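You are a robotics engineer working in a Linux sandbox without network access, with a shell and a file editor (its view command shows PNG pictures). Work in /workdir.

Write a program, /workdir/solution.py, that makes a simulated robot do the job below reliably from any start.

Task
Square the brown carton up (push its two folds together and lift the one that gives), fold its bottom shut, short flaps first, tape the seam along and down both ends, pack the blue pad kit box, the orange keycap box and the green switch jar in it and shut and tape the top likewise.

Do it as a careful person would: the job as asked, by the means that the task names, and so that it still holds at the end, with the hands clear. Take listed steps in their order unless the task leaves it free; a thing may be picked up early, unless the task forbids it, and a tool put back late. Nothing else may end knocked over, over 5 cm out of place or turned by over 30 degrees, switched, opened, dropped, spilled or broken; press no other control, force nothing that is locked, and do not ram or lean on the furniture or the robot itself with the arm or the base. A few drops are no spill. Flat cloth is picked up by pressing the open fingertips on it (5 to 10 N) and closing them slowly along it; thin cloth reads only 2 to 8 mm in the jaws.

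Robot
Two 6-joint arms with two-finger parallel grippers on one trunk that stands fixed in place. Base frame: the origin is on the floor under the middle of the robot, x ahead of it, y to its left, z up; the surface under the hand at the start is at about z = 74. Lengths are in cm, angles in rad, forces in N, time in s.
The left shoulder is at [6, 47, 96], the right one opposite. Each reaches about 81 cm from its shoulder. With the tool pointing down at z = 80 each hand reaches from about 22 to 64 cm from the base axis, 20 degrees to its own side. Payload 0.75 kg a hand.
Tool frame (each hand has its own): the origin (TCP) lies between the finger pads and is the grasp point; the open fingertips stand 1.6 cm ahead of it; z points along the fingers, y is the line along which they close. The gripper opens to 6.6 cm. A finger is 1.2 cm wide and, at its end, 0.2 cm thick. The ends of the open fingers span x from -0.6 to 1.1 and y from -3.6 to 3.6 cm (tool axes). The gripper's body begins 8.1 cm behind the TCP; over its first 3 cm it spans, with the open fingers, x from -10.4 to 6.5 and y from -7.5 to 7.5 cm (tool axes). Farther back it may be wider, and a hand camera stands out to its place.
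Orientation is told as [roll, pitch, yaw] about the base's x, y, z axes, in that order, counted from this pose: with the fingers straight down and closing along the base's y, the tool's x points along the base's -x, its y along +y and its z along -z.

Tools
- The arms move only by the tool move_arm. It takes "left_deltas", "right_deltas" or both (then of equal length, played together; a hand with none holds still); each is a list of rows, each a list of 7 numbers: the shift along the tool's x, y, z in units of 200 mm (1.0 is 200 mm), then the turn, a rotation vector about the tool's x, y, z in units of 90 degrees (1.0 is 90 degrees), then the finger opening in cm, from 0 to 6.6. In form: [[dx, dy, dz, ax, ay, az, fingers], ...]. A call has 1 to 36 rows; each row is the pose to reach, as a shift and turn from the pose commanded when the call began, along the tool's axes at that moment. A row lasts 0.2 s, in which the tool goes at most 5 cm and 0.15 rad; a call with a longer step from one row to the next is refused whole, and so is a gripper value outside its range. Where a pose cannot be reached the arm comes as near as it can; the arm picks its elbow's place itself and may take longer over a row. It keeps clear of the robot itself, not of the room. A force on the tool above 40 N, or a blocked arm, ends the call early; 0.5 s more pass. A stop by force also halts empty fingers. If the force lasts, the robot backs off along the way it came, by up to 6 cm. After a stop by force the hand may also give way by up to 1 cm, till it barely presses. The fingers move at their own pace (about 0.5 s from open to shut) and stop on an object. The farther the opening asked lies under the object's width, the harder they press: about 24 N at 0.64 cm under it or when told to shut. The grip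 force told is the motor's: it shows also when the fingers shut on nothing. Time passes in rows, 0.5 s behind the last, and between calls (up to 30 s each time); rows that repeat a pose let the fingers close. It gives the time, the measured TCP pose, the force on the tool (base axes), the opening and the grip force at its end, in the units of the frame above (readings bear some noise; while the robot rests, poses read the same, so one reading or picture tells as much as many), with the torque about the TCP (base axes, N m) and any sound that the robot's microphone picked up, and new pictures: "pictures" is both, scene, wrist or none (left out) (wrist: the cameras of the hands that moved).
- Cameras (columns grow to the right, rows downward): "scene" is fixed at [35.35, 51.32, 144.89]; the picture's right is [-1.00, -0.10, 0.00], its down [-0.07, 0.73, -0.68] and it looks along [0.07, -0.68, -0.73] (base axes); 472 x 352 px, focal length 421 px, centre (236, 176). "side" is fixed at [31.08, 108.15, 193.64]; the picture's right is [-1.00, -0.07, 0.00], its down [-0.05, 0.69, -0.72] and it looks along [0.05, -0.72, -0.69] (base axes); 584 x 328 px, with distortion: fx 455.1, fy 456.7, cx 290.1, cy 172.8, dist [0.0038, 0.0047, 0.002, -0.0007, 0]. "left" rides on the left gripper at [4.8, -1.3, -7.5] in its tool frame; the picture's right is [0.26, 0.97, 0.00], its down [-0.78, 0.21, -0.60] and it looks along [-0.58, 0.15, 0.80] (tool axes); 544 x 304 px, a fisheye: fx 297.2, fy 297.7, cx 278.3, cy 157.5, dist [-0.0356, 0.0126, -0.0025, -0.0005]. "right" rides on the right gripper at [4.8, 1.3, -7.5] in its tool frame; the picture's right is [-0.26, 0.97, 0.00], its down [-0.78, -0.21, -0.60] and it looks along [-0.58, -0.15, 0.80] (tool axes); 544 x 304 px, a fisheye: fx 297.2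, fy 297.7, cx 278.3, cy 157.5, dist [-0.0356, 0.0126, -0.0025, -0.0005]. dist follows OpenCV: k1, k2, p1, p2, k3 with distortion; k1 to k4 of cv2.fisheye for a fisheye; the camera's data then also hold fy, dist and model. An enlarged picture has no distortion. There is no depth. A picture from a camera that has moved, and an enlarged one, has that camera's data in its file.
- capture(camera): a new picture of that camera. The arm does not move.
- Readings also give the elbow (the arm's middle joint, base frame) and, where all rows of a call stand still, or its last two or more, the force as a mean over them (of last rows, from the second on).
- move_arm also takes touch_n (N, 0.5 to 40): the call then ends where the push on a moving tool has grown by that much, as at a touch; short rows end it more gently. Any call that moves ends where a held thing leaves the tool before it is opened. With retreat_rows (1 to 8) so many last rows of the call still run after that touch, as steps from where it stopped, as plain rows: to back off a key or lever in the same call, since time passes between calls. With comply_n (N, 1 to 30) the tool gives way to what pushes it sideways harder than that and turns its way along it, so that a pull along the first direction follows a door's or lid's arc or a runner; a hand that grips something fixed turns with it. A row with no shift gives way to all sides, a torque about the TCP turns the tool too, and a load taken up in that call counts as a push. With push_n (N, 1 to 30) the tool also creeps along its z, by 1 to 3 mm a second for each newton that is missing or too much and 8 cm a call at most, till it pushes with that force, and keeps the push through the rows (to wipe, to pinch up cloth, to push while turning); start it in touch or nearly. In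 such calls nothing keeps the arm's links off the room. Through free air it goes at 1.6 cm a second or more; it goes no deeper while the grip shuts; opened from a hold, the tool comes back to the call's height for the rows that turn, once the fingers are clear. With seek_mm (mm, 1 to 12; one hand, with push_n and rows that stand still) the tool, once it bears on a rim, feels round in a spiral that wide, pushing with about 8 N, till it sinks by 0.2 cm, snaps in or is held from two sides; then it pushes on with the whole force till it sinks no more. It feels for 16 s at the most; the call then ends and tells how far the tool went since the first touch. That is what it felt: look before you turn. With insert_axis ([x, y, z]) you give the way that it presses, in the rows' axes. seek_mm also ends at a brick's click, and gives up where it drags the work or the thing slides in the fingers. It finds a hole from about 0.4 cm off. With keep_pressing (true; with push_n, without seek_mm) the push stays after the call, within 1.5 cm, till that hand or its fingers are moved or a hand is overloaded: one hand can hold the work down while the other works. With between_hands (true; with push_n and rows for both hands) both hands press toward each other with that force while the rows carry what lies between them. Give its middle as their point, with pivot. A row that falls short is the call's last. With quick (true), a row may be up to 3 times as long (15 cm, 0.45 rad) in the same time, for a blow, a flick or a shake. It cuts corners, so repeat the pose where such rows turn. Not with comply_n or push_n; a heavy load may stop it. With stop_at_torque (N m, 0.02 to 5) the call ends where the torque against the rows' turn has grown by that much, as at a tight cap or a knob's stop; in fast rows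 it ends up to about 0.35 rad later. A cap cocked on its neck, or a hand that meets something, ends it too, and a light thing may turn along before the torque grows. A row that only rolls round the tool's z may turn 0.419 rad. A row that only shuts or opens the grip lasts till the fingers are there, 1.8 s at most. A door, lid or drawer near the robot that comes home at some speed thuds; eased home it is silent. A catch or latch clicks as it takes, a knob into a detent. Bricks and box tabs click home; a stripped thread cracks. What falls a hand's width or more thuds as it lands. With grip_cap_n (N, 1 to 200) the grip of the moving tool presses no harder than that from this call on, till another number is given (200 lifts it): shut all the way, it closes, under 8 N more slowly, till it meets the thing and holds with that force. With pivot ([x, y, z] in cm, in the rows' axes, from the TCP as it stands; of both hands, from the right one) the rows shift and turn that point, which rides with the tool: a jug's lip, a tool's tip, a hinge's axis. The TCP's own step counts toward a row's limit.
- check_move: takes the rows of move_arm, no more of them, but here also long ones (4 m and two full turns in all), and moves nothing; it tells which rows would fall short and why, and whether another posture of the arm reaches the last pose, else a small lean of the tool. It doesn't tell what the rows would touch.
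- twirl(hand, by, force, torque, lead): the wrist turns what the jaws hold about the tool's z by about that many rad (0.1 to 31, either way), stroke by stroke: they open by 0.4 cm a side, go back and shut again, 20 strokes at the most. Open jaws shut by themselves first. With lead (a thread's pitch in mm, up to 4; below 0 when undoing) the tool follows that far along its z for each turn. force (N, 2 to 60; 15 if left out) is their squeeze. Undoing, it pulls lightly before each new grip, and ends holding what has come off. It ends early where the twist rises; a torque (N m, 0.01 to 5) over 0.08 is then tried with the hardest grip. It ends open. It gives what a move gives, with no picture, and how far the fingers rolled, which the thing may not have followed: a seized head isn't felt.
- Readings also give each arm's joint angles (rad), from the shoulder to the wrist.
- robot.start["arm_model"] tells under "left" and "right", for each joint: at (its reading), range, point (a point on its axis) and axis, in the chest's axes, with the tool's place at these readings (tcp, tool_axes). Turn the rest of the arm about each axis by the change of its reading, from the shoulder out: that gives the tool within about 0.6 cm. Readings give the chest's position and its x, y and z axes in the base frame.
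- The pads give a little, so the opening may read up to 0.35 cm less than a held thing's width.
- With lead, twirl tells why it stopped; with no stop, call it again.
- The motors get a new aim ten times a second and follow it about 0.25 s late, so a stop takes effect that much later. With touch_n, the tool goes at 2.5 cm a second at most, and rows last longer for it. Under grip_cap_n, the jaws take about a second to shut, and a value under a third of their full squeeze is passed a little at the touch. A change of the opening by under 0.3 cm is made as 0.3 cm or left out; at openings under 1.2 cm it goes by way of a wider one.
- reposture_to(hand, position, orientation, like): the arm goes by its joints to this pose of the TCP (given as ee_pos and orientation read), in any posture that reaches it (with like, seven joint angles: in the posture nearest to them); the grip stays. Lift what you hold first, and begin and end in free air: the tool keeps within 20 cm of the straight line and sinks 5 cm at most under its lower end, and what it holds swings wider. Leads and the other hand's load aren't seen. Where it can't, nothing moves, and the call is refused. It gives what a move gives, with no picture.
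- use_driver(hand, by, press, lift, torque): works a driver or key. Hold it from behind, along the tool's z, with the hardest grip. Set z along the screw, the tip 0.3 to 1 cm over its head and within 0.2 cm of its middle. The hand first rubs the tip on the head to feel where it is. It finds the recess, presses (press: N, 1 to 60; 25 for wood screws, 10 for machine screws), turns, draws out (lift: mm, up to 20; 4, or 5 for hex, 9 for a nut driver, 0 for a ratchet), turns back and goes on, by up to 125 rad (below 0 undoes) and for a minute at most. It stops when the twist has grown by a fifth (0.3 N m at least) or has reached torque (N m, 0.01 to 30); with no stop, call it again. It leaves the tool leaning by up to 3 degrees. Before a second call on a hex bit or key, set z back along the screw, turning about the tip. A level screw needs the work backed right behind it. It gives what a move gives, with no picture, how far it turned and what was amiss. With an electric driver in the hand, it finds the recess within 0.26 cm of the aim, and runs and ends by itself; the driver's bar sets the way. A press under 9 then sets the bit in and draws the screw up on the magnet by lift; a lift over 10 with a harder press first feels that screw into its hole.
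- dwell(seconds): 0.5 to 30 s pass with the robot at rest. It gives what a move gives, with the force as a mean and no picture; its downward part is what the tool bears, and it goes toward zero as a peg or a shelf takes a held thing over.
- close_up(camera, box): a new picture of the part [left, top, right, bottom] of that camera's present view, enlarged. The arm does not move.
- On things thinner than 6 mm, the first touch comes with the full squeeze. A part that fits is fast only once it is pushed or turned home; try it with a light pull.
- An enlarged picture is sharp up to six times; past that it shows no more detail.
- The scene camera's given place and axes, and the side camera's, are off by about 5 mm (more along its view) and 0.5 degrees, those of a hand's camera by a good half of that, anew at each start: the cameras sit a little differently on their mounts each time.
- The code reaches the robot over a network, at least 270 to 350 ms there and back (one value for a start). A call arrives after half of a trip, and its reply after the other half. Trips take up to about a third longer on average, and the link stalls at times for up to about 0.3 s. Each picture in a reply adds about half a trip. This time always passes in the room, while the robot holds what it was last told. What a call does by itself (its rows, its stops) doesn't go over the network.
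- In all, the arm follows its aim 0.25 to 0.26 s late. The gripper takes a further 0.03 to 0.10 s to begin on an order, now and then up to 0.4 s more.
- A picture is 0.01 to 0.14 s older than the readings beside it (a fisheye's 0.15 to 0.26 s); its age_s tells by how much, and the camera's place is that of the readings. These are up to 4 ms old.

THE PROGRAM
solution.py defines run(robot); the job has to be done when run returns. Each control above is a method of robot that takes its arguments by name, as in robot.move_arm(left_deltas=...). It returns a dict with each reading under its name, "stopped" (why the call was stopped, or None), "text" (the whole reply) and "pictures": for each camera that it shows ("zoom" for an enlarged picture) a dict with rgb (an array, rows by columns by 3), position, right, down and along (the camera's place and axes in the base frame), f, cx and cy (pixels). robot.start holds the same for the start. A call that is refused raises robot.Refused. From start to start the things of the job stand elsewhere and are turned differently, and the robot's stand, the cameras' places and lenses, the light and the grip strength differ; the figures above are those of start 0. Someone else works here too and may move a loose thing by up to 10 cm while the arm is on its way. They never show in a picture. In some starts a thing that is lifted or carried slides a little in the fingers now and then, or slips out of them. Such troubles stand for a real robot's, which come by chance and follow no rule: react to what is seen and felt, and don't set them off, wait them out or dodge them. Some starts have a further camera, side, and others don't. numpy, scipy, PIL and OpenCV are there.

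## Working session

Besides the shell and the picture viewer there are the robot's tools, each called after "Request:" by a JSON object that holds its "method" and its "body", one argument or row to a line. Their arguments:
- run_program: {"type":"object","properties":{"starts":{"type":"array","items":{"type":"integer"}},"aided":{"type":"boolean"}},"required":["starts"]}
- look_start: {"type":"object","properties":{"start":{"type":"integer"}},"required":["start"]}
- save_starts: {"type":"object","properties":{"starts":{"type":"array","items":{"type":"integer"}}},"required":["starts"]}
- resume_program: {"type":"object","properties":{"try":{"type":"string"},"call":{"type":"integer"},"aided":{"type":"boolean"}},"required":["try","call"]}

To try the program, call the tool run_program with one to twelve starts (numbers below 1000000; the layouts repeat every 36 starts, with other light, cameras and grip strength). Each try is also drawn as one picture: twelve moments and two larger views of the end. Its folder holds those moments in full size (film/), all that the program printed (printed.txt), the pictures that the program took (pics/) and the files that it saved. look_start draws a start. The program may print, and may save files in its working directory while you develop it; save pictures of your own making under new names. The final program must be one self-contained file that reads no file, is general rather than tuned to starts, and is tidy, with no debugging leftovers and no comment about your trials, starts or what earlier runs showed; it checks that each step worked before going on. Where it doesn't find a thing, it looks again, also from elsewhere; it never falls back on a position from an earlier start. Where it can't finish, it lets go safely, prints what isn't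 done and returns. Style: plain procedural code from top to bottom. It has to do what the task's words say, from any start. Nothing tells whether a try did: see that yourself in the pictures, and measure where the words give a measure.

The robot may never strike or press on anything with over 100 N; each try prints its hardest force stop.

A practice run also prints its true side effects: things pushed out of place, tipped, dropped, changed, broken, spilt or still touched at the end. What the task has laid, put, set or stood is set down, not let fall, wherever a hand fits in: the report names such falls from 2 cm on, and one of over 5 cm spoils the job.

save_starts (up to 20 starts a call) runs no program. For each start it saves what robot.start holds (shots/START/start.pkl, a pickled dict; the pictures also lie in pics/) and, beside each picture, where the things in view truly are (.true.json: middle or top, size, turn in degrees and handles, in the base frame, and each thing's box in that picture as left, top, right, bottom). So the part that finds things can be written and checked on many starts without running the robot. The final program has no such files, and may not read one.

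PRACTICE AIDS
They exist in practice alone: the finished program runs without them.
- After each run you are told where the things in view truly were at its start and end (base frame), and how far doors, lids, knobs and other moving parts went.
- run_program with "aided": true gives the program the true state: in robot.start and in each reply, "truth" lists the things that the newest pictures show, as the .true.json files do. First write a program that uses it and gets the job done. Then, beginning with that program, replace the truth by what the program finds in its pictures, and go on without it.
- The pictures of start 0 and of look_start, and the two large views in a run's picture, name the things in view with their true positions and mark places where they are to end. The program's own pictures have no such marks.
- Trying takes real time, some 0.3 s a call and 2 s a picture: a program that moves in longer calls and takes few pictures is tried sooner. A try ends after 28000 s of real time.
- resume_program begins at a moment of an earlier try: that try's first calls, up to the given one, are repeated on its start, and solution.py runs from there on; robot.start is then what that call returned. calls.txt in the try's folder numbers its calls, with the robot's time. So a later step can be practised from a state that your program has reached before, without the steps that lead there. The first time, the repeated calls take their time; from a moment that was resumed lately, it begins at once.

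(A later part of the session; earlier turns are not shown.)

```bash
cd /workdir; sed -n 1,520p src/c_job.py
```

```text
# ---------------------------------------------------------------- looking round

PACK_PITCH = 16
PACK_LEANS = [(PACK_PITCH, 0)]
ANY_LEANS = [(pitch, tilt) for tilt in (0, 8, -8, 14, -14) for pitch in (0, 10, -10, 20, -20, 30, -30, 40, -40)]
GUN_STOP = 36.0
FLIP_ROLL = {'left': 10, 'right': 35}
UPRIGHT, SPREAD, CREASED, SHUT = np.array([(0, 0, 0, 0), (0, 0, -30, -30), (90, 90, 50, 50), (90, 90, 90, 90)])


def work_place(end):
    """Where the carton stands while that end is shut: its middle, its seam's direction and the height of its top."""
    x = max(35, min(S['edge'] + 7.5, 36), S['edge'] + 5.5)
    f = way(-14 - 1.7 * (x - 35))
    if end == 'bottom':
        return vec(x, -6 + 0.5 * (x - 35), TABLE), f, TABLE + FLAP + WALL + BOARD
    return vec(x, -2.5, TABLE), f, TABLE + WALL + 2 * BOARD + 0.1


def look_at(c, height):
    """Both hands' cameras look down at a place from either side."""
    eyes = {h: vec(np.clip(c[0] - 20, 14, 24), SIDE[h] * max(SIDE[h] * c[1] + 19, 8), TABLE + 39.5 + 0.8 * height) for h in HANDS}
    go_clear(**{h: look_pose(h, eyes[h], at(c, TABLE + height)) for h in HANDS})
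    return look('left', 'right', 'scene')


def find_tube(c, u=None):
    """The lying carton: its front wall's middle, its direction and the angle at its left fold; and the views of it."""
    for shift in vec((0, -5, 0), (5, -9, 0), (-3, 2, 0)):
        views = look_at(c + shift, 3)
        yaws, search = (range(-130, -49, 8), 22) if u is None else (heading(u) + np.arange(-16, 17, 8), 8)
        x, share, errors = see_tube(views, c, yaws, search)
        told_tube(x, share)  #dev
        if share > 0.5:
            learn(views, errors)
            break
        u = None
    need(share > 0.3, 'the lying carton is not found')
    return at(x, TABLE), way(x[2]), x[3], views


def find_standing(c, f, top, *states):
    """The standing carton, its flaps being about as in one of these states: its place, direction and flap angles; and the views of it."""
    for shift, search, spins in ((0, 6, [0]), (3, 12, [0]), (-3, 16, [0, 45, 90, -45])):
        views = look_at(c + shift * f, top - TABLE - 5)
        fits = [see_standing(views, c, turn(UP, spin) @ f, flaps, 0 if top > TABLE + WALL + FLAP else 90, search) for flaps in states for spin in spins]
        x, share, errors = best_fit(views, standing, BROWN, fits)
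        told_standing(x, share)  #dev
        if share > 0.45:
            learn(views, errors)
            S['carton'] = x
            return at(x, TABLE), way(x[2]), x[4:8], list(map(corrected, views, errors))
    raise Failed('the carton does not stand as it should')


def find_item(name, views=()):
    """Looks for a thing in these views, then where it last lay, then all over the table."""
    seen = next(filter(None, (spot_item(view, name) for view in views)), None)
    last = [S['items'][name][0]] if name in S['items'] else []
    for p in last + [vec(x, y, TABLE) for x, y in ((38, 18), (54, 16), (42, 34), (54, 0), (32, 6))]:
        if not seen:
            go_clear(left=look_pose('left', vec(np.clip(p[0] - 16, 18, 36), max(p[1], 10) + 8, TABLE + 36), p))
            seen = spot_item(*look('left'), name)
    need(seen, f'the {name} is not found')
    told_item(name, seen)  #dev
    S['items'][name] = seen


def find_gun(views=()):
    """Looks for the tape gun in these views, then where it last lay, then all over the table's right side."""
    seen = next(filter(None, map(spot_gun, views)), None)
    last = [S['home'][0]] if 'home' in S else []
    for p in last + [vec(x, y, TABLE) for x, y in ((44, -52), (56, -44), (40, -34))]:
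        if not seen:
            go_clear(right=look_pose('right', vec(p[0] - 16, p[1] + 3, TABLE + 36), p))
            seen = spot_gun(*look('right'))
    need(seen, 'the tape gun is not found')
    told_gun(seen)  #dev
    return seen


def survey():
    """Finds the carton, the things to pack, the tape gun and the free part of the table."""
    c, u, angle, views = find_tube(vec(41, -9, TABLE))
    views = views[:2]
    for eyes in ({'left': ((21, 27, 120), (42, 10)), 'right': ((24, -40, 118), (46, -46))},
                 {'left': ((24, 36, 120), (44, 28)), 'right': ((22, -18, 118), (33, -18))}):
        go_clear(**{h: look_pose(h, vec(*eye), at(target, TABLE)) for h, (eye, target) in eyes.items()})
        views += look(*HANDS)
    for name in ITEMS:
        find_item(name, views[2::2])
    S['home'] = find_gun(views[3:4])
    bare = bare_table(views)
    S['edge'] = table_edge(bare)
    log('edge', S['edge'], EDGES[int(os.getcwd().split('start')[-1]) % 36])  #dev
    S['free'] = bare | (clearance([item_outline(*item) for item in S['items'].values()] + [outline(c, u, -11, 26, -13, 13)]) < 3.5)
    S['free'][:int(2 * S['edge'])] = 0
    return c, u


# ---------------------------------------------------------------- the three things to pack

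def hover(tcp, r, height):
    """Above a grasp, and so far back that the hand's camera keeps the thing in view."""
    return tcp + height / r[2, 2] * r[:, 2] + 0.35 * (height - 3.4) * unit(at(r[:, 0], 0)), r


def off_carton(tcp, r):
    """Whether the hand, coming down to this pose, passes the spread flaps of the carton that is being packed."""
    place, f, _ = work_place('top')
    hull = tcp + HAND_HULL @ r.T - place
    return np.all((hull @ np.cross(UP, f) > 14) | (abs(hull @ f) > 14.5))


def item_grasps(p, along, size, leans):
    """The poses of the left hand that take the thing across its width, the most natural first."""
    length, width, height = size
    natural = heading(shoulder('left') - p)
    ways = [heading(along), heading(along) + 180] if length > width else natural + np.arange(0, 360, 30)
    for pitch, tilt in leans:
        for az in sorted(ways, key=lambda a: abs(wrap(a - natural))):
            r = turn(way(az), tilt) @ axes(-UP - tan(pitch) * way(az), way(az))
            depth, ahead = (2.3, 1.3) if length > width else (1.8, 0.2)
            tcp = tip(at(p, TABLE + max(height - depth, 0.7)) - ahead * pitch / PACK_PITCH * way(az), r)[0]
            if reachable('left', tcp, r) and reachable('left', tcp + 8 * UP, r):
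                yield tcp, r


def packable(p, along, size):
    return any(off_carton(*grasp) for grasp in item_grasps(p, along, size, PACK_LEANS))


def holding(name):
    return -0.7 < opening('left') - S['items'][name][2][1] < 0.4


def take_item(name, leans):
    """Looks again and again on the way down, grips the thing and lifts it; gives the grasp, or None if it has to be tried anew."""
    p, along, size = S['items'][name]
    grasps = sorted(item_grasps(p, along, size, leans), key=lambda grasp: 'carton' in S and not off_carton(*grasp))
    if not grasps:
        return None
    tcp, r = grasps[0]
    go_clear(left=within_reach('left', at(hover(tcp, r, 8)[0], 99), r))
    for height, slack in ((8, 3), (3.4, 1.3)):
        move(left=within_reach('left', *hover(tcp, r, height)))
        settle(['left'])
        seen = see_item(*look('left'), name, [p], [heading(along)], [size], 3)
        told_item(name, seen)  #dev
        if not seen or np.linalg.norm(seen[0] - p) > slack:
            move(left=within_reach('left', *hover(tcp, r, 10)))
            return None
        m = turn(UP, wrap(heading(seen[1]) - heading(along), 180) * (size[0] > size[1]))
        tcp, r, p, along = seen[0] + m @ (tcp - p), m @ r, seen[0], m @ along
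        S['items'][name] = (p, along, size)
    move(left=[hover(tcp, r, 3.2), (tcp, r)], step=1.2)
    if held_up('left') < 1:
        fingers(0, ['left'], grip_cap_n=12)
        move(left=(tcp + 1.5 * UP, r), step=1)
    st('took ' + name[:4], ['left'])  #dev
    if holding(name):
        return tcp, r
    move(left=(tcp + 0.3 * UP, r) if opening('left') < 6 else (None, None))
    fingers(OPEN, ['left'], grip_cap_n=200)
    return None


def outline(c, u, a0, a1, b0, b1):
    n = np.cross(UP, u)
    return np.array([(c + a * u + b * n)[:2] for a, b in ((a0, b0), (a1, b0), (a1, b1), (a0, b1))])


def item_outline(p, along, size, more=0.0):
    a, b = size[0] / 2, size[1] / 2 + more
    return outline(p, along, -a, a, -b, b)


def clearance(shapes, free=1):
    """A map, two cells to the cm, of the distance from these outlines (below zero inside them) and from what is not free."""
    free = np.ones((200, 300), np.uint8) * free
    for shape in shapes:
        cv2.fillConvexPoly(free, cv2.convexHull(np.round((shape + (0, 75))[:, ::-1] * 2).astype(np.int32)), 0)
    return (cv2.distanceTransform(free, cv2.DIST_L2, 5) - cv2.distanceTransform(1 - free, cv2.DIST_L2, 5)) / 2


def least(field, shape):
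    t = np.linspace(0, 1, 8)[:, None, None]
    cells = np.round((shape * t + np.roll(shape, 1, 0) * (1 - t) + (0, 75)).reshape(-1, 2) * 2).astype(int)
    return field[np.clip(cells[:, 0], 0, 199), np.clip(cells[:, 1], 0, 299)].min()


def work_room(c, u, goal):
    """The outlines that the carton and the hands will sweep."""
    right = way(-90)
    zones = [np.vstack([outline(c, u, -11.5, 26.5, -13, 13), outline(goal, right, -11.5, 26.5, -13, 13)]),
             outline(goal, right, -17, 26, -13.5, 13.5), outline(goal, right, -26.5, 0, -6.5, 0.5)]
    for place, f, _ in map(work_place, ('bottom', 'top')):
        zones += [outline(place, f, -15, 19, -10, 10), outline(place, f, -3.5, 3.5, 0, 23)]
    return zones + [outline(place, f, -17, 17, 0, 17.5)]


def better_spots(name, zones, carton):
    """Free spots, the best first, for a thing that lies in these zones or cannot be packed from where it is; none if it may stay."""
    needed, (p, along, size) = clearance(zones), S['items'][name]
    now = least(needed, item_outline(p, along, size)) if packable(p, along, size) else -99
    taken = clearance([item_outline(*item, 0.5) for other, item in S['items'].items() if other != name] + [carton], S['free'])
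    spots = []
    for q in [vec(x, y, TABLE) for x in range(24, 60) for y in range(8, 44) if now < -0.5]:
        for direction in map(way, (0, 45, 90, 135) if size[0] > size[1] else [0]):
            room = least(taken, item_outline(q, direction, size, 1.0))
            free = least(needed, item_outline(q, direction, size)) if room > 1 else now
            if free > now + 1:
                far = max(np.linalg.norm((q - shoulder('left'))[:2]) - 53, 0)
                spots.append((min(free, 2) + 0.5 * min(room, 2.5) - 0.3 * far - 0.02 * np.linalg.norm(q - p), q, direction))
    return [spot[1:] for spot in sorted(spots, key=lambda spot: -spot[0])]


def placings(item, grasp, spots):
    """The poses within reach that set the held thing down on one of these spots, so that it can be packed from there."""
    (p, along, size), (tcp, r) = item, grasp
    for spot, direction in spots:
        if packable(spot, direction, size):
            turns = [turn(UP, heading(direction) - heading(along) + k) for k in range(0, 360, 180 if size[0] > size[1] else 30)]
            for end, m in sorted(((spot + m @ (tcp - p), m @ r) for m in turns), key=lambda e: abs(joints('left', *e)[5])):
                if reachable('left', end, m) and reachable('left', end + 6 * UP, m) and ('carton' not in S or off_carton(end, m)):
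                    yield end, m


def set_aside(name, spots):
    """Carries a thing to one of these spots, or back if the way is blocked, and looks where it lies."""
    if not any(packable(*spot, S['items'][name][2]) for spot in spots):
        return log('no spot', name[:4], S['items'][name][0]) if spots else None  #dev
        #final return
    grasp = take_item(name, ANY_LEANS)
    if grasp:
        (p, along, size), (tcp, r) = S['items'][name], grasp
        goals = next(placings(S['items'][name], grasp, spots), grasp), grasp
        log('aside', name[:4], p[:2], goals[0][0][:2])  #dev
        move(left=(tcp + 6 * UP, r), step=2)
        for end, m in goals:
            if holding(name) and not (travel(left=(end + 6 * UP, m)) or move(left=(end + 2.5 * UP, m), step=2)):
                break
        if holding(name):
            settle(['left'])
            move(left=(end - 0.2 * UP, m), step=1)
        end, m = pose('left')
        S['items'][name] = (at(end + m @ r.T @ (p - tcp), TABLE), way(heading(m @ r.T @ along)), size)
        fingers(OPEN, ['left'], grip_cap_n=200)
        move(left=within_reach('left', end + 10 * UP, m))
    find_item(name)


def clear_room(zones, carton):
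    for name in list(ITEMS) * 4:
        set_aside(name, better_spots(name, zones, carton))


def put_in(name, grasp, c, f):
    """Lowers the thing across the carton onto its floor, the hand leaning so that it clears the walls."""
    l, (tcp, r) = np.cross(UP, f), grasp
    width = S['items'][name][2][1]
    end = {'blue pad kit box': -1, 'orange keycap box': 1}.get(name, 0)
    inside = r.T @ (S['items'][name][0] - tcp)
    m = turn(l, -17 * end) @ axes(-UP - tan(PACK_PITCH) * l, l)
    foot = at(c, TABLE + 2 * BOARD) + (end * (4 + width / 2) * f + width / 2 * sin(17) * UP if end else -2 * l - BOARD * UP)

    def carry(height):
        return within_reach('left', foot + height * UP - end * np.clip(height - 1.2, 0, 2) * f - m @ inside, m)

    move(left=[(tcp + 8 * UP, r), within_reach('left', at(tcp, 98), r)])
    if holding(name):
        travel(left=carry(20))
    if holding(name):
        move(left=carry(16), step=1.5)
        settle(['left'])
        move(left=[carry(h) for h in (10, 3.2, 1.5)], step=1.5)
        st('in', ['left'])  #dev
        move(left=carry(-0.2), step=0.6)
        st('down', ['left'])  #dev
        fingers(min(OPEN, width + 1.2), ['left'], grip_cap_n=200)
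        move(left=[shifted('left', 3 * UP - 1.2 * end * f), carry(10), carry(19)], step=2)
    fingers(OPEN, ['left'], grip_cap_n=200)


def pack(c, f, top):
    """Packs the things one by one, each until it shows inside the carton; gives the carton's place and flap angles."""
    c, f, flaps, views = find_standing(c, f, top, SPREAD)
    for name in ITEMS:
        for _ in range(6):
            find_item(name)
            set_aside(name, better_spots(name, [outline(c, f, -17, 17, -17, 16)], outline(c, f, -12, 12, -12, 12)))
            grasp = take_item(name, PACK_LEANS)
            if grasp:
                put_in(name, grasp, c, f)
                c, f, flaps, views = find_standing(c, f, top, SPREAD)
                told_packed(c, f)  #dev
                if shows_inside(views, c, f, name):
                    del S['items'][name]
                    break
        need(name not in S['items'], f'the {name} is not packed')
        mark('packed')  #dev
    return c, f, flaps


# ---------------------------------------------------------------- squaring the carton

def squaring_place(gun, nose):
    """Where the flat carton has to lie so that the right hand, leaning at its fold, keeps off the tape gun."""
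    roll, handle = (gun + turn(UP, heading(nose)) @ p for p in (GUN_ROLL, vec(-10, -0.75, 0)))
    x = max(np.clip(roll[0] - 5.5, 37, 39), S['edge'] + 9)
    return vec(x, max(-9, roll[1] + (38 if roll[0] > 40 else 46), min(handle[1] + 42, -2)), TABLE)


def drag(c, u, goal, angle):
    """Slides the flat carton under the fingertips of both hands until it lies square before the robot at goal; or, out of the left one's reach, half way there."""
    def touch(hand, t, z):
        out = at(c + turn(UP, heading(u)) @ spots[hand] - shoulder(hand), 0)
        r = axes(tan(np.clip(3 * (np.linalg.norm(out) - 50), 0, 24)) * unit(out) - UP, SIDE[hand] * np.cross(out, UP))
        return tip(at(c + t * (goal - c) + turn(UP, heading(u) + t * yaw) @ spots[hand], z), r, 0)

    spots, yaw = {'left': vec(-7, -8, 0), 'right': vec(20, -5, 0)}, wrap(-90 - heading(u))
    if not reachable('left', *touch('left', 0, TABLE)[:2], 0.03):
        spots, yaw, goal = {'right': vec(7.5, 0, 0) - 3 * turn(UP, -heading(u)) @ unit(c - goal)}, 0, c + 8 * unit(goal - c)
    travel(**{h: touch(h, 0, TABLE + 7 + WIDTH * sin(angle)) for h in spots})
    settle(spots)
    move(**{h: touch(h, 0, TABLE + 2.3) for h in spots}, step=0.8)
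    bear_down(spots, 0.35)
    st('press', spots)  #dev
    z = {h: (S['aim'][h][0] + S['aim'][h][1] @ vec(0.4, 0, 1.6))[2] for h in spots}
    move(**{h: [touch(h, t, z[h]) for t in (0.25, 0.5, 0.75, 1)] for h in spots}, step=1)
    move(**{h: shifted(h, 8 * UP) for h in spots})
    return goal, turn(UP, yaw) @ u


def fold_stop(c, u, push, height, lean=32, g=0.0):
    """The left hand's pose with its fingertips at the left fold."""
    n = np.cross(UP, u)
    r = axes(tan(lean) * u - UP, -n)
    return tip(c - 3 * n + (push - LENGTH / 2) * u + (height + g * sin(lean)) * UP, r, g, np.sign(r[2, 1]) * g / 2)


def right_fold(c, u, angle, push, press):
    return c - 3 * np.cross(UP, u) + (LENGTH / 2 + (WIDTH - press) * cos(angle) - push) * u + (BOARD + (WIDTH - press) * sin(angle)) * UP


def pop_open(c, u, fork, prop):
    """Pushes the two folds together and lifts the right one. Each hand's lower finger is a foot that sets how high the other meets the fold."""
    r = axes(-tan(29) * u - UP, -np.cross(UP, u))
    lift = dict.fromkeys(HANDS, 0.0)

    def stop(push, height, lean=32):
        return fold_stop(c, u, push, height + lift['left'], lean, prop)

    def forked(p):
        return tip(p + lift['right'] * UP, r, fork, np.sign(r[2, 1]) * (fork / 2 + 0.2))

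    def edge(out, height):
        return forked(right_fold(c, u, 0, -out, 0) + (height + fork / 2 + 0.2 - BOARD) * UP)

    def lever(*steps):
        """Gives the distance that is left between the hands."""
        move(left=[stop(min(p, 1.5), -0.2, np.clip(a - 10, 32, 43)) for a, p in steps], right=[forked(right_fold(c, u, a, p, a / 200)) for a, p in steps], step=0.7)
        return gap(pose('left'), pose('right'))[0]

    travel(left=stop(-2, 7), right=edge(2, 7))
    settle()
    move(left=stop(-2, 1.6), right=edge(2, 1.6), step=0.8)
    bear_down(HANDS, 0.42)
    table = {h: pose(h)[0][2] for h in HANDS}
    lift.update(left=table['left'] - stop(0, 0)[0][2], right=table['right'] - edge(0, 0)[0][2])
    log('lift', np.round(list(lift.values()), 2).tolist(), fork, prop)  #dev
    low = dict.fromkeys(HANDS, 0.15)
    move(left=stop(-2, 0.8), right=edge(2, 0.8))
    for out in (1.9, 1.6, 1.2, 0.8, 0.3, -0.3):
        move(left=stop(-out, low['left']), right=edge(out, low['right']), step=0.5)
        for h in HANDS:
            hover = pose(h)[0][2] - table[h]
            low[h] += 0.15 if hover < 0.03 and out > 0.5 else min(0.14 - hover, 0)
    log('hover', [round(pose(h)[0][2] - table[h], 2) for h in HANDS], 'span', round(gap(pose('left'), pose('right'))[0], 2))  #dev
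    move(left=[stop(p, low['left'] - 0.1) for p in (0.7, 1.1, 1.4, 1.7)], step=0.3,
         right=[edge(-0.9, low['right']), edge(-1.3, 1.7), edge(-1.9, 1.7), edge(-2.5, 1.7)])
    given = lever((14, 2.2)) - lever((22, 1.7), (35, 1.0))
    log('given', round(given, 2)); st('35'); note('35')  #dev
    if given > 0.6:
        lever((50, 0.5), (65, 0.3), (80, 0.3), (90, 0.2), (75, 0), (60, 0), (45, -0.3), (32, -1))
    else:
        lever((22, 1.2), (8, 1.0), (3, 0))
    move(left=shifted('left', -2 * u + 2 * UP), right=shifted('right', 3 * u + UP), step=0.8)


def bend_square(c, u, angle):
    """With the left fold stopped, the right hand goes astride the raised fold and bends the walls so far past square that they stay square."""
    r = axes(-tan(35) * u - UP, -np.cross(UP, u))

    def astride(deg, push=0.0, press=0.0):
        g, back = np.interp(deg, (55, 90), (3.2, 4.5)), 3.35 - 2.2 * max(tan(deg - 90), 0)
        return tip(right_fold(c, u, deg, push, press) - back * u + BOARD * UP, r, g, np.sign(r[2, 1]) * g / 2)

    def clear(deg, push, rise=0.6):
        p, _, g = astride(deg, push)
        return p + rise * UP, r, g

    travel(left=fold_stop(c, u, -2, 7), right=clear(angle, -4, 5))
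    settle()
    move(left=fold_stop(c, u, -2, 1.6), right=clear(angle, -4, 1), step=0.8)
    bear_down(['left'], 0.42)
    lift = pose('left')[0][2] - fold_stop(c, u, 0, 0)[0][2]
    steps = np.linspace(angle, 90, 7)
    move(left=fold_stop(c, u, -0.4, lift + 0.1), right=clear(angle, -0.6, 0.8), step=0.7)
    stopped = move(left=[fold_stop(c, u, 0.3, lift - 0.15, np.clip(a - 10, 32, 43)) for a in steps], right=[clear(a, 0.3) for a in steps], step=0.7)
    st('90', ['right']); note('90')  #dev
    if stopped or not bear_down(['right'], 0.5, 2.5):
        move(right=[clear(a, -1) for a in (80, 65, 50, 35)], step=1)
        move(left=shifted('left', -2 * u + 2 * UP), right=shifted('right', 4 * u + UP), step=1)
        return
    press = astride(90)[0][2] - S['aim']['right'][0][2]
    log('press', round(press, 2))  #dev
    move(right=astride(95, 0, press), step=0.7)
    move(left=[fold_stop(c, u, -6, 3, 43), fold_stop(c, u, -16, 18, 43)])
    move(right=[astride(a, 0, press - 0.4 * (a > 115)) for a in range(100, 137, 4)], step=0.8)
    st('136', ['right']); note('136')  #dev
    wait(4)
    move(right=[astride(a, 0, press - 0.8) for a in range(130, 89, -5)], step=0.6)
    move(right=[shifted('right', u + 1.5 * UP), shifted('right', 3 * u + 5 * UP)], step=0.8)


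def square(c, u, goal):
    """Makes a square tube of the flat carton; gives its place, direction and angle."""
    feet = [(1.3, 0), (1.55, 0), (1.05, 0), (1.3, 0.35), (1.8, 0), (0.8, 0.35), (1.3, 0)]
    for _ in range(14):
        c, u, angle, _ = find_tube(c, u)
        mark('tube')  #dev
        if 80 < angle < 104:
            return c, u, angle
        astray = max(np.linalg.norm(c - goal), abs(heading(u) + 90) / 2.5)
        if astray > (1.6 if angle < 9 else 5.5) and angle < 50:
            c, u = drag(c, u, goal, angle)
        elif angle >= 9:
            bend_square(c, u, angle)
        elif feet:
            pop_open(c, u, *feet.pop(0))
    raise Failed('the carton is not squared up')


def stand_up(c, u, angle):
    """Takes the lying tube by its upper wall and stands it bottom up on the work place."""
    w = np.cross(UP, u)
    r = axes(w, u)
    middle = c + 7.5 * cos(angle) * u + (BOARD + 7.5 * sin(angle)) * UP
    edge = c + 15 * cos(angle) * u + (BOARD * 1.5 + 15 * sin(angle)) * UP - (WALL / 2 + FLAP) * w
    travel(right=(*within_reach('right', at(c, 101) - 5 * w + 12 * u, axes(-UP, u - w)), OPEN))

    def enter(depth, rise=0.0):
        poses = [(edge + depth * w + (rise - max(depth, 0) / 2 * tan(dip)) * UP, turn(-u, dip) @ r) for dip in range(0, 27, 2)]
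        return next((p for p in poses if reachable('right', *p)), poses[-1])

    if move(right=[enter(-3.5, 6), enter(-3.5, 0.8)] + [enter(d) for d in (-1, 2, 5, 7, 8.6)], step=1.5):
        return move(right=[enter(-3.5, 0.8), enter(-3.5, 8)], step=1.5)
    fingers(0, ['right'])
    st('pinch', ['right'])  #dev
    place, f, _ = work_place('bottom')
    via, yaw = vec(37, -11, TABLE), wrap(heading(-f) - heading(u))

    def carry(p, height, pitch, spin=0.0):
        m = turn(UP, spin) @ turn(-u, pitch)
        return at(p, TABLE + height) + m @ (edge + 8.6 * w - middle), m @ r

    path = [carry(middle + t * (via - middle), h, a) for t, h, a in ((0, 9.9, 0), (0.4, 13.9, 15), (0.8, 15.9, 35), (1, 16.4, 55), (1, 16.2, 75), (1, 15.4, 90))]
    path += [carry(via, 15.4, 90, t * yaw) for t in (0.33, 0.66, 1)] + [carry(place, 15.4, 90, yaw)]
    for _ in range(3):
        if move(right=path, step=2) and opening('right') > 0.1:
            path = [shifted('right', vec(2, 0, 1))] + path[np.argmin([gap(p, pose('right'))[1] for p in path]):]
        else:
            break
    move(right=carry(place, WALL / 2 + FLAP - 0.3, 90, yaw), step=0.7)
    fingers(3, ['right'])
    move(right=shifted('right', 13 * UP))


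def shift_carton(c, f, top, goal, g):
    """Takes the standing carton between the fingertips of both hands and sets it down where it should stand."""
    def play(steps, step):
        move(**{h: [grip(h, *s) for s in steps] for h in HANDS}, step=step, spin=0.06)

    def grip(hand, p, f, out, rise):
        l = SIDE[hand] * np.cross(UP, f)
        return tip(at(p, top - 2.5 + rise) + (WIDTH / 2 + BOARD + out) * l, axes(-l - tan(22) * UP, -f), 0)

    travel(**{h: grip(h, c, f, 7, 12) for h in HANDS})
    play([(c, f, 5, 2), (c, f, 2.5, 0.3)], 2)
    settle()
    play([(c, f, -1.1, 0)], 0.5)
    play([(c, f, -1.1, 1.5), (goal, g, -1.1, 1.5), (goal, g, -1.1, 0)], 0.7)
    play([(goal, g, 2.5, 0.3), (goal, g, 5, 2), (goal, g, 7, 12)], 2)


# ---------------------------------------------------------------- flaps

def flap_pose(hand, c, f, top, long, angle, radius, g, lean, back, rise=0.0):
    """The hand's pose that has its outer fingertip on a flap, leaning outward and toward the shoulder; and the flap's own way."""
    inward = -SIDE[hand] * np.cross(UP, f) if long else SIDE[hand] * f
    x = -f if long else SIDE[hand] * np.cross(UP, f)
    hinge = at(c, top - BOARD * (1 if long else 2)) - (WIDTH if long else LENGTH) / 2 * inward
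    along, out = sin(angle) * inward + cos(angle) * UP, sin(angle) * UP - cos(angle) * inward
    for more in range(0, 21, 2):
        r = axes(tan(lean) * inward - tan(back + more) * x - UP, x)
        p = tip(hinge + radius * along + BOARD * out + rise * UP, r, abs(g), -np.sign(r[:, 1] @ inward) * g / 2)
        if stretch(hand, *p[:2]) < REACH:
            break
    return p, along


def both(step):
    return step if isinstance(step, dict) else dict.fromkeys(HANDS, step)


def flap_moves(place, steps, step=1.0):
    return move(**{h: [flap_pose(h, *place, *both(s)[h])[0] for s in steps] for h in both(steps[0])}, step=step)
```

```bash
cd /workdir; sed -n 520,960p src/c_job.py
```

```text
    return move(**{h: [flap_pose(h, *place, *both(s)[h])[0] for s in steps] for h in both(steps[0])}, step=step)


def flap_approach(place, first):
    """Comes in along each flap, which lies a good twenty degrees inside of its first step, and from above."""
    paths = {}
    for h, s in both(first).items():
        (p, r, g), _ = flap_pose(h, *place, *s)
        along = flap_pose(h, *place, min(s[0] + 22, 0), *s[1:])[1]
        paths[h] = [(p + 3 * along + (1.5 + 2 * np.hypot(*along[:2]) + 1.5 * (s[2] < 0)) * UP, r, g), (p + 3 * along, r, g), (p, r, g)]
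    travel(**{h: path[0] for h, path in paths.items()})
    move(**paths, step=1.5)
    settle()


def flap_push(place, steps):
    """Pushes flaps through these steps, making up for what each arm trails; tells whether they went freely."""
    trail = {h: np.zeros(3) for h in HANDS}
    for step in map(both, steps):
        goals = {h: flap_pose(h, *place, *s) for h, s in step.items()}
        for _ in range(3):
            stopped = move(**{h: (p - trail[h], r, g) for h, ((p, r, g), _) in goals.items()}, step=0.7)
            flap_note(step, place) if DEV.get('flaps') else None  #dev
            if stopped or any(opening(h) > abs(s[2]) + 0.8 or held_up(h) > 3.5 for h, s in step.items()):
                log('  flap blocked'); flap_note(step, place); zoom('blocked', at(place[0], place[2] + 2), 17)  #dev
                return False
            behind = 0
            for h, ((p, _, _), along) in goals.items():
                miss = trail[h] + 0.8 * (pose(h)[0] - p)
                miss -= (miss @ along) * along * (step[h][0] < 100)
                miss *= min(1, 3 / max(np.linalg.norm(miss), 1e-6))
                behind = max(behind, np.linalg.norm(miss - trail[h]) * (step[h][0] < 60))
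                trail[h] = miss
            if behind < 0.5:
                break
    return True


def flap_leave():
    move(**{h: (*pose(h), 4.5) for h in HANDS}, step=1.5)
    move(**{h: within_reach(h, at(pose(h)[0], 103), pose(h)[1]) for h in HANDS}, step=1.5)


SHORT_STEPS = [(-24, 5, 5, 8, 24), (5, 5, 4.4, 14, 24), (20, 5, 4.4, 17, 23), (36, 5, 4.4, 21, 20), (54, 5, 4.4, 26, 15),
               (72, 5, 4.4, 29, 10), (90, 5, 4.4, 30, 7), (98, 4.8, 2.6, 27, 6), (108, 4.6, 0, 22, 6), (122, 4.5, 0, 15, 5),
               (133, 4.4, 0, 11, 5), (142, 4.3, 0, 7, 5), (149, 4.3, 0, 5, 5), (155, 4.3, 0, 4, 5)]
LONG_STEPS = [(-35, 5.2, 4.8, 28, 0), (-15, 5, 4.4, 28, 0), (5, 5.2, 4.2, 30, 0), (15, 5.2, 4.2, 32, 0), (25, 5.2, 4.2, 36, 0), (36, 5.2, 4.2, 40, 0),
              (48, 5.1, 4.2, 46, 0), (62, 5, 3.6, 51, 0), (78, 4.8, 2.6, 50, 0), (93, 4.8, 1.6, 46, 0)]
LONG_HOLD = (94, 4, 0, 42, 0)
LONG_RELEASE = [(70, 5, 1.6, 44, 0), (45, 5.2, 1.6, 42, 0), (30, 5.5, 1.6, 42, 0, 5)]


def fold_shorts(c, f, top, now, most):
    """Folds the short flaps in and creases them, bent past flat, so that they stay down."""
    place = (c, f, top, False)
    steps = [{h: max((t for t in SHORT_STEPS if t[0] <= min(s[0], most[h]))) for h in HANDS} for s in SHORT_STEPS if s[0] > min(min(now) - 35, 60)]
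    flap_approach(place, {h: (min(s[0], angle - 24), *s[1:]) for (h, s), angle in zip(steps[0].items(), now)})
    if not flap_push(place, steps[1:] + steps[-1:]):
        return flap_leave()
    flap_moves(place, [(120, 4.3, 0, 14, 5), (90, 4.5, 0, 14, 8), (60, 5, 0, 14, 14), (60, 5, 0, 14, 26, 8)], 1.5)


def long_start(now):
    return min(now, 0) - 22, 5.2, 4.8, 28, 0


def long_steps(now):
    """The steps that bring a long flap from this angle to flat."""
    return [s for s in LONG_STEPS if s[0] > now - 10]


def fold_longs(c, f, top, now):
    """Folds and creases both long flaps at once."""
    place = (c, f, top, True)
    flap_approach(place, dict(zip(HANDS, map(long_start, now))))
    if not flap_push(place, long_steps(min(*now, 0)) + LONG_STEPS[-1:]):
        return flap_leave()
    flap_moves(place, LONG_RELEASE, 1.5)


def fold_longs_in_turn(c, f, top, now):
    """The left hand, astride its long flap, keeps the near short flap down while the right folds the other; then it folds its own."""
    place, now = (c - 5 * f, f, top, True), np.minimum(now, 0)
    flap_approach(place, {'left': (now[0] - 22, 5.5, OPEN, 12, 5), 'right': long_start(now[1])})
    astride = (0, -1.4, 5.8, 10, 5)
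    steps = [{'left': (-65, 2.3, OPEN, 12, 5)}, {'left': astride}] + [{'left': astride, 'right': s} for s in long_steps(now[1])[:-1] + [LONG_HOLD]]
    if not flap_push(place, steps):
        return flap_leave()
    flap_moves(place, [{'left': s} for s in ((-70, 2, OPEN, 12, 5), (-45, 5.5, OPEN, 15, 5), (-38, 5, 4.8, 28, 0))], 1.5)
    if not flap_push(place, [{'left': s} for s in long_steps(-8) + LONG_STEPS[-1:]]):
        return flap_leave()
    flap_moves(place, LONG_RELEASE, 1.5)


def fold_last_long(c, f, top, now):
    """One hand presses its flap shut and so keeps the carton in place while the other folds the flap that still stands."""
    place, (hand, other) = (c, f, top, True), [HANDS[k] for k in np.argsort(now)]
    flap_approach(place, {hand: long_start(min(now)), other: long_steps(20)[0]})
    if not flap_push(place, [{other: s} for s in long_steps(40)[:-1] + [LONG_HOLD, (99, *LONG_HOLD[1:])]]):
        return flap_leave()
    if not flap_push(place, [{hand: s} for s in long_steps(min(*now, 0)) + LONG_STEPS[-1:]]):
        return flap_leave()
    flap_moves(place, LONG_RELEASE, 1.5)


def spread_longs(c, f, top):
    """Hooks the long flaps from inside and bends them outward to make room for the hand."""
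    place = (c, f, top, True)
    flap_approach(place, (24, 5.2, -OPEN, 8, 8))
    flap_push(place, [(angle, 5.2, -OPEN, 8, 8) for angle in (0, -12, -24, -36, -50, -64)])
    note('spread')  #dev
    flap_moves(place, [(-45, 5.2, -OPEN, 8, 8), (-15, 5.5, -OPEN, 8, 8), (-15, 5.5, -OPEN, 8, 8, 8)], 1.5)


# ---------------------------------------------------------------- taping

def gun_path(c, nose):
    """From the lying gun's handle up to where it hangs in the fingers, swung nose down against the hand."""
    tcp = at(c, TABLE + 2.9) + turn(UP, heading(nose)) @ GUN_GRIP
    options = sorted(((yaw, roll) for yaw in range(-6, 7, 2) for roll in range(-6, 7, 2)), key=np.linalg.norm)
    for yaw, roll in options:
        r = turn(UP, yaw) @ turn(nose, roll) @ axes(-UP, nose)
        path = [(at(tcp + 5 * (a / 62) ** 2 * nose, TABLE + 20.85 * sin(a + 8)), r) for a in (0, 15, 30, 45, 62)]
        path.append((path[-1][0] + 4 * UP, r))
        rolls = [joints('right', *p)[5] for p in path + [(tcp + 9 * UP, r)]]
        if np.ptp(rolls) < 1 and np.abs(rolls).max() < HIGH[5] - 0.06:
            return path
    raise Failed('the tape gun is out of reach')


def gun_pose(c, f, top, a, h, lean, across=0.0):
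    """The right hand's pose that has the roller a along the seam and h over it, the gun leaning toward the robot; more if the arm is too short."""
    l, (roller, gun) = np.cross(UP, f), S['gun']
    for more in range(13):
        r = turn(l, -lean - more) @ np.column_stack([-UP, f, -l]) @ gun.T
        p = at(c, top + h) + a * f + across * l - r @ roller
        if stretch('right', p, r) < REACH + 0.4:
            break
    return p, r


def roller_at(c, f, top):
    """How far the roller is along the seam, and how high over it."""
    p, r = pose('right')
    return np.array([f, UP]) @ (p + r @ S['gun'][0] - at(c, top))


def holding_gun():
    return 1.6 < opening('right') < 2.8 and S['grip']['right'] == 0


def reach_for_gun(c, nose):
    """Comes down over the gun's handle, looking at it on the way; gives the path that lifts it, or None if it no longer lies there."""
    path = gun_path(c, nose)
    travel(right=(path[0][0] + 14 * UP, path[0][1], OPEN))
    for height in (10, 4):
        move(right=(path[0][0] + height * UP, path[0][1]))
        settle(['right'])
        seen = see_gun(*look('right'), [np.r_[c[:2], heading(nose)]], 3)
        told_gun(seen)  #dev
        if not seen or np.linalg.norm(seen[0] - c) > 2.8:
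            return None
        across = np.cross(UP, nose)
        shift = (seen[0] - c + GUN_GRIP[0] * (seen[1] - nose)) @ across * across
        c, path = c + shift, [(p + shift, r) for p, r in path]
    return path


def take_gun():
    """Lifts the gun in a loose grip, so that it swings nose down, and then holds it tight."""
    for _ in range(4):
        c, nose = find_gun()
        if np.linalg.norm(c - S['home'][0]) > 4:
            S['home'] = ((c + S['home'][0]) / 2, S['home'][1])
        path = reach_for_gun(c, nose)
        if path and not move(right=(*path[0], 5), step=1.5):
            fingers(0, ['right'], grip_cap_n=10)
            if holding_gun():
                move(right=path[1:], step=1.5)
            fingers(0 if holding_gun() else 5, ['right'], grip_cap_n=200)
            st('gun up', ['right'])  #dev
            if holding_gun():
                gun = axes(vec(cos(GUN_STOP), 0, -sin(GUN_STOP)), vec(sin(GUN_STOP), 0, cos(GUN_STOP))).T
                S['gun'] = (gun @ (GUN_ROLLER - GUN_GRIP + 0.5 * way(0)), gun)
                return
    raise Failed('the tape gun is not picked up')


def return_gun():
    c, nose = S['home']
    path = gun_path(c - 1.2 * nose, nose)
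    travel(right=(path[-1][0] + 5 * UP, path[-1][1]))
    move(right=path[-1])
    fingers(0, ['right'], grip_cap_n=10)
    move(right=path[-2::-1], step=1.2)
    fingers(5, ['right'], grip_cap_n=200)
    move(right=shifted('right', 9 * UP))
    told_gun(S['home'])  #dev


def sight_side(c, f, top):
    """The left camera sees the held gun and the carton from the side, until the roller is where it is thought to be. Tells whether it is."""
    l = np.cross(UP, f)
    for ahead in (2, 4, 0, 6, 3):
        go_clear(left=look_pose('left', at(c, top + 14) + ahead * f + 32 * l, at(c, top + 3) + 10 * f))
        settle(['right'])
        (p, r), (roller, gun) = pose('right'), S['gun']
        view, known = onto_side(*look('left'), standing(S['carton']))
        (seen, seen_axes), share = see_from_side(view, p + r @ roller, r @ gun, f)
        told_held(f'side {known:.2f}', seen, seen_axes, share, c, f, top)  #dev
        if known > 0.4 and share > 0.5:
            S['gun'] = (r.T @ (seen - p), r.T @ seen_axes)
            roll((c, f, top), [(15, 1.5, 18)], 1)
            if np.linalg.norm(np.cross(seen - p - r @ roller, l)) < 1.2:
                return True
    return False


def sight_front(c, f, top, widest, bias=(0, 0)):
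    """The left camera sees the held gun along the seam: that tells how far it is off the seam and tilted."""
    l, (p, r), (roller, gun) = np.cross(UP, f), pose('right'), S['gun']
    view = onto_seam(*look('left'), c, f, top)
    (seen, seen_axes), share = see_from_front(view, p + r @ roller, r @ gun, f, np.arange(-widest, widest + 1.0))
    told_held('front', seen, seen_axes, share, c, f, top)  #dev
    r, tilt = S['aim']['right'][1], np.degrees(np.arcsin(seen_axes[2, 2])) - bias[1]
    S['gun'] = (roller + r.T @ l * ((seen - c) @ l - bias[0]), r.T @ turn(f, -tilt) @ r @ gun)


def hold_seam(c, f, top):
    """The left hand's open fingers press both long flaps shut near the robot."""
    r = axes(tan(25) * f - UP, -f)
    spot = at(c, top) + max(-6.5, (S['edge'] + 1.5 - c[0]) / f[0]) * f
    travel(left=tip(spot + 9 * UP, r, OPEN))
    settle(['left'])
    move(left=[tip(spot + 5 * UP, r, OPEN), tip(spot + UP, r, OPEN), tip(spot - 0.6 * UP, r, 4)], step=1)
    move(left=tip(spot - 1.5 * UP, r, 4), step=0.5)


def hold_aside(c, f, top):
    """The left hand gives way to the gun and presses on the left flap beside the tape."""
    l = np.cross(UP, f)
    r, spot = axes(tan(10) * f - l - UP, -f), at(c, top) + 2 * f + 6 * l
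    move(left=[shifted('left', 3.5 * UP), tip(spot - 8 * f + 2 * l + 4 * UP, r), tip(spot + l + 3 * UP, r, 0),
               tip(spot + UP, r), tip(spot - 1.1 * UP + 0.4 * l, r)], step=1.5)


def roll(place, steps, step):
    return move(right=[gun_pose(*place, *s) for s in steps], step=step, spin=0.05)


def climb_far_end(place):
    """Rolls up the far wall and over its corner; tells whether the roller rests on top."""
    roll(place, [(15, -7.5, 12)], 2)
    roll(place, [(13, -7.5, 12), (8.8, -7.5, 12, 1.1)], 0.6)
    gun_note('wall', *place)  #dev
    roll(place, [(8.8, -1, 12, 1.1)], 0.25)
    for h in (1.9, 3.2, 4.5):
        roll(place, [(10, h - 1.2, 12, 0.5), (10.3, h, 12), (9.9, h - 0.4, 12), (9.9, -0.8, 12), (8.5, -1.0, 10)], 0.25)
        gun_note('on', *place)  #dev
        if roller_at(*place)[0] < 9.8 and roller_at(*place)[1] > 0:
            return True
    return False


def roll_along(place, end):
    """Rolls along the seam to this station; tells whether the roller got there on top."""
    roll(place, [(min(roller_at(*place)[0], 8.5) - 0.2, -1.0, 10), (end, -1.0, 10)], 0.5)
    gun_note('along', *place)  #dev
    a, h = roller_at(*place)
    return holding_gun() and a < end + 2.2 and h > -0.3


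def press_near_end(place):
    """Draws the tape over the near corner and, the gun laid back, rolls it onto the near wall."""
    roll(place, [(-11.5, -0.5, 12), (-14.5, 2, 16)], 0.25)
    roll(place, [(-14.5, 2, 35), (-14.5, 2, 70)], 0.7)
    for across in (0.7, -0.5):
        roll(place, [(-13.5, 4, 70, across), (-13, -2, 70, across)], 1)
        roll(place, [(-8.8, -2, 70, across)], 0.3)
        gun_note('near', *place) if across > 0 else None  #dev
        roll(place, [(-8.8, 6.5, 70, across), (-10, 7.5, 70, across)], 0.3)
    roll(place, [(-9, 9, 50)], 1)


def tape(c, f, top, across):
    """One strip: up the far wall, along the seam and down the near wall."""
    l = np.cross(UP, f)
    place, line = (c, f, top), (c + across * l, f, top)
    p, r = gun_pose(*place, 15.5, 2.5, 18)
    outside = (at(p - 26 * l - 3 * f, 106), r)
    move(right=shifted('right', 5 * UP))
    travel(right=outside)
    move(right=[(p - 14 * l, r), (p, r)])
    if holding_gun() and sight_side(*place):
        hold_seam(*place)
        for widest in (6, 3):
            settle(['right'])
            sight_front(*place, widest)
            roll(place, [(15, 1.5, 18)], 1)
        gun_note('hover', c, f, top); mark('hover')  #dev
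        if climb_far_end(line):
            sight_front(*place, 4, (0.3, -2))
            if roll_along(line, 2.5):
                hold_aside(*place)
                if roll_along(line, -10):
                    press_near_end(line)
        move(left=[shifted('left', -4 * S['aim']['left'][1][:, 2]), shifted('left', 5 * l + 8 * UP)], step=1)
        mark('taped')  #dev
    a, h = roller_at(*place)
    rise = 3 * f if a > 11 else max(6.5 - h, 0) * UP
    move(right=[shifted('right', rise), shifted('right', rise - 12 * l)], step=2)
    travel(right=outside)


def untaped(c, f, top, views):
    """Looks at both ends of the carton too, and names the stretches that lack tape."""
    l, x = np.cross(UP, f), np.r_[S['carton'][:4], SHUT, S['carton'][8]]
    go_clear(left=look_pose('left', at(c, top + 12) - 22 * f + 17 * l, at(c, top - 2) - 10 * f),
             right=look_pose('right', at(c, top + 13) + 19 * f - 19 * l, at(c, top - 2) + 10 * f))
    close = look(*HANDS)
    x, share, errors = fit(close, standing, BROWN, x, vec(0, 0, 0, 1, 0, 0, 0, 0, 0), 3)
    close = list(map(corrected, close, errors))
    marks = tape_marks(close, x)
    marks[1] = np.convolve(tape_marks(views[:2] + close, x)[1], (0.5, 0.5), 'valid')
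    log('   marks', round(share, 2), ' | '.join(' '.join('%d' % (100 * v) for v in m) for m in marks))  #dev
    return [name for name, mark in zip(('far end', 'seam', 'near end'), marks) if mark.min() < 0.07]


def tape_end(end, c, f, top, flaps):
    """Tapes the shut end, again as long as a stretch has not stuck; gives the carton's place."""
    for across in (0, 0.4, -0.4, 0, 0.4, -0.4):
        c, f, flaps = put_in_place(end, c, f, flaps)
        rest('left')
        take_gun()
        tape(c, f, top, across)
        if holding_gun():
            return_gun()
        c, f, flaps, views = find_standing(c, f, top, SHUT, CREASED)
        missing = untaped(c, f, top, views) if min(flaps[2:]) > 80 else ['seam']
        note('closed', True, 14); log('missing', missing); mark('closed')  #dev
        if not missing:
            break
    need(min(flaps[2:]) > 80, f'the {end} is not taped')
    S['flaws'] += [f"the {end}'s {name} is not wholly taped" for name in missing]
    return c, f


# ---------------------------------------------------------------- shutting an end, turning the carton over

def put_in_place(end, c, f, flaps):
    """Shifts the standing carton until it is on its work place; gives where it then stands, and its flap angles."""
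    goal, g, top = work_place(end)
    for _ in range(4):
        f = turn(UP, wrap(heading(f) - heading(g), 180)) @ g
        off, yaw = c - goal, heading(f) - heading(g)
        log('placed?', off, round(yaw))  #dev
        if abs(off @ g) < 1.2 and np.linalg.norm(off) < 2.3 and abs(yaw) < 6:
            break
        step = turn(UP, -np.clip(yaw, -40, 40)) @ f
        shift_carton(c, f, top, goal, step)
        c, f, flaps, _ = find_standing(goal, step, top, flaps)
    return c, f, flaps


def stand_ready(end):
    """Finds the open carton and sees that it stands on its work place."""
    goal, g, top = work_place(end)
    c, f, flaps = put_in_place(end, *find_standing(goal, g, top, UPRIGHT)[:3])
    return c, f, top, flaps


def erect(c, u, goal):
    """Squares the carton and stands it bottom up on its work place, anew if it has fallen over."""
    for last in (False, False, True):
        c, u, angle = square(c, u, goal)
        rest('left')
        stand_up(c, u, angle)
        mark('standing')  #dev
        try:
            return stand_ready('bottom')
        except Failed:
            need(not last, 'the carton is not stood up')
            u = None


def shut_end(end, c, f, top, flaps):
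    """Folds the upper flaps, short ones first; gives the carton's place and flap angles."""
    packed = end == 'top'
    most, least_rest = ({'left': 133, 'right': 149}, vec(70, 80)) if packed else (both(155), vec(83, 83))
    for _ in range(3):
        fold_shorts(c, f, top, flaps[:2], most)
        c, f, flaps, _ = find_standing(c, f, top, np.r_[85, 85, flaps[2:]])
        mark('shorts')  #dev
        if all(flaps[:2] > least_rest):
            break
    need(min(flaps[:2]) > 65, f'the short {end} flaps are not folded')
    for _ in range(4):
        if max(flaps[2:]) > 36:
            fold_last_long(c, f, top, flaps[2:])
        elif packed or min(flaps[:2]) < 80:
            fold_longs_in_turn(c, f, top, flaps[2:])
        else:
            fold_longs(c, f, top, flaps[2:])
        c, f, flaps, _ = find_standing(c, f, top, np.r_[np.minimum(flaps[:2], 89), 50, 50])
        mark('longs')  #dev
        if min(flaps[2:]) > 36:
            break
    need(min(flaps[2:]) > 33, f'the long {end} flaps are not folded')
    return c, f, top, flaps


def flip(c, f):
    """Takes the carton between the fingertips of both hands by its long walls and turns it over."""
    grip = FLAP + 2.8
    height = WALL + FLAP + BOARD - grip
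    place, g, _ = work_place('top')
    place, g = place + vec(-0.5, -0.3, 0), turn(UP, 2) @ g
    via = vec(max(38, place[0]), -4, TABLE)

    def hands(p, z, f, out, roll):
        l = np.cross(UP, f)
        return {h: tip(at(p, TABLE + z) + SIDE[h] * (WIDTH / 2 + BOARD + out) * l, turn(l, roll + FLIP_ROLL[h]) @ axes(-SIDE[h] * l, -f), 2.2) for h in HANDS}

    def play(steps, step):
        path = [hands(*s) for s in steps]
        return move(**{h: [p[h] for p in path] for h in HANDS}, step=step, spin=0.09)

    travel(**hands(c, 22, f, 4, 0))
    play([(c, grip, f, 2.5, 0)], 2)
    settle()
    play([(c, grip, f, -1.2, 0)], 0.5)
    st('squeeze'); note('squeeze')  #dev
    play([(c, grip + 2, f, -1.2, 0)] + [(via, 18, way(-12), -1.2, a) for a in range(0, 181, 30)] + [(place, height + 4, g, -1.2, 180)], 1.5)
    st('turned'); note('turned')  #dev
    play([(place, height - 0.3, g, -1.2, 180)], 0.8)
    play([(place, height, g, 2.5, 180), (place, 24, g, 4, 180)], 2)
```

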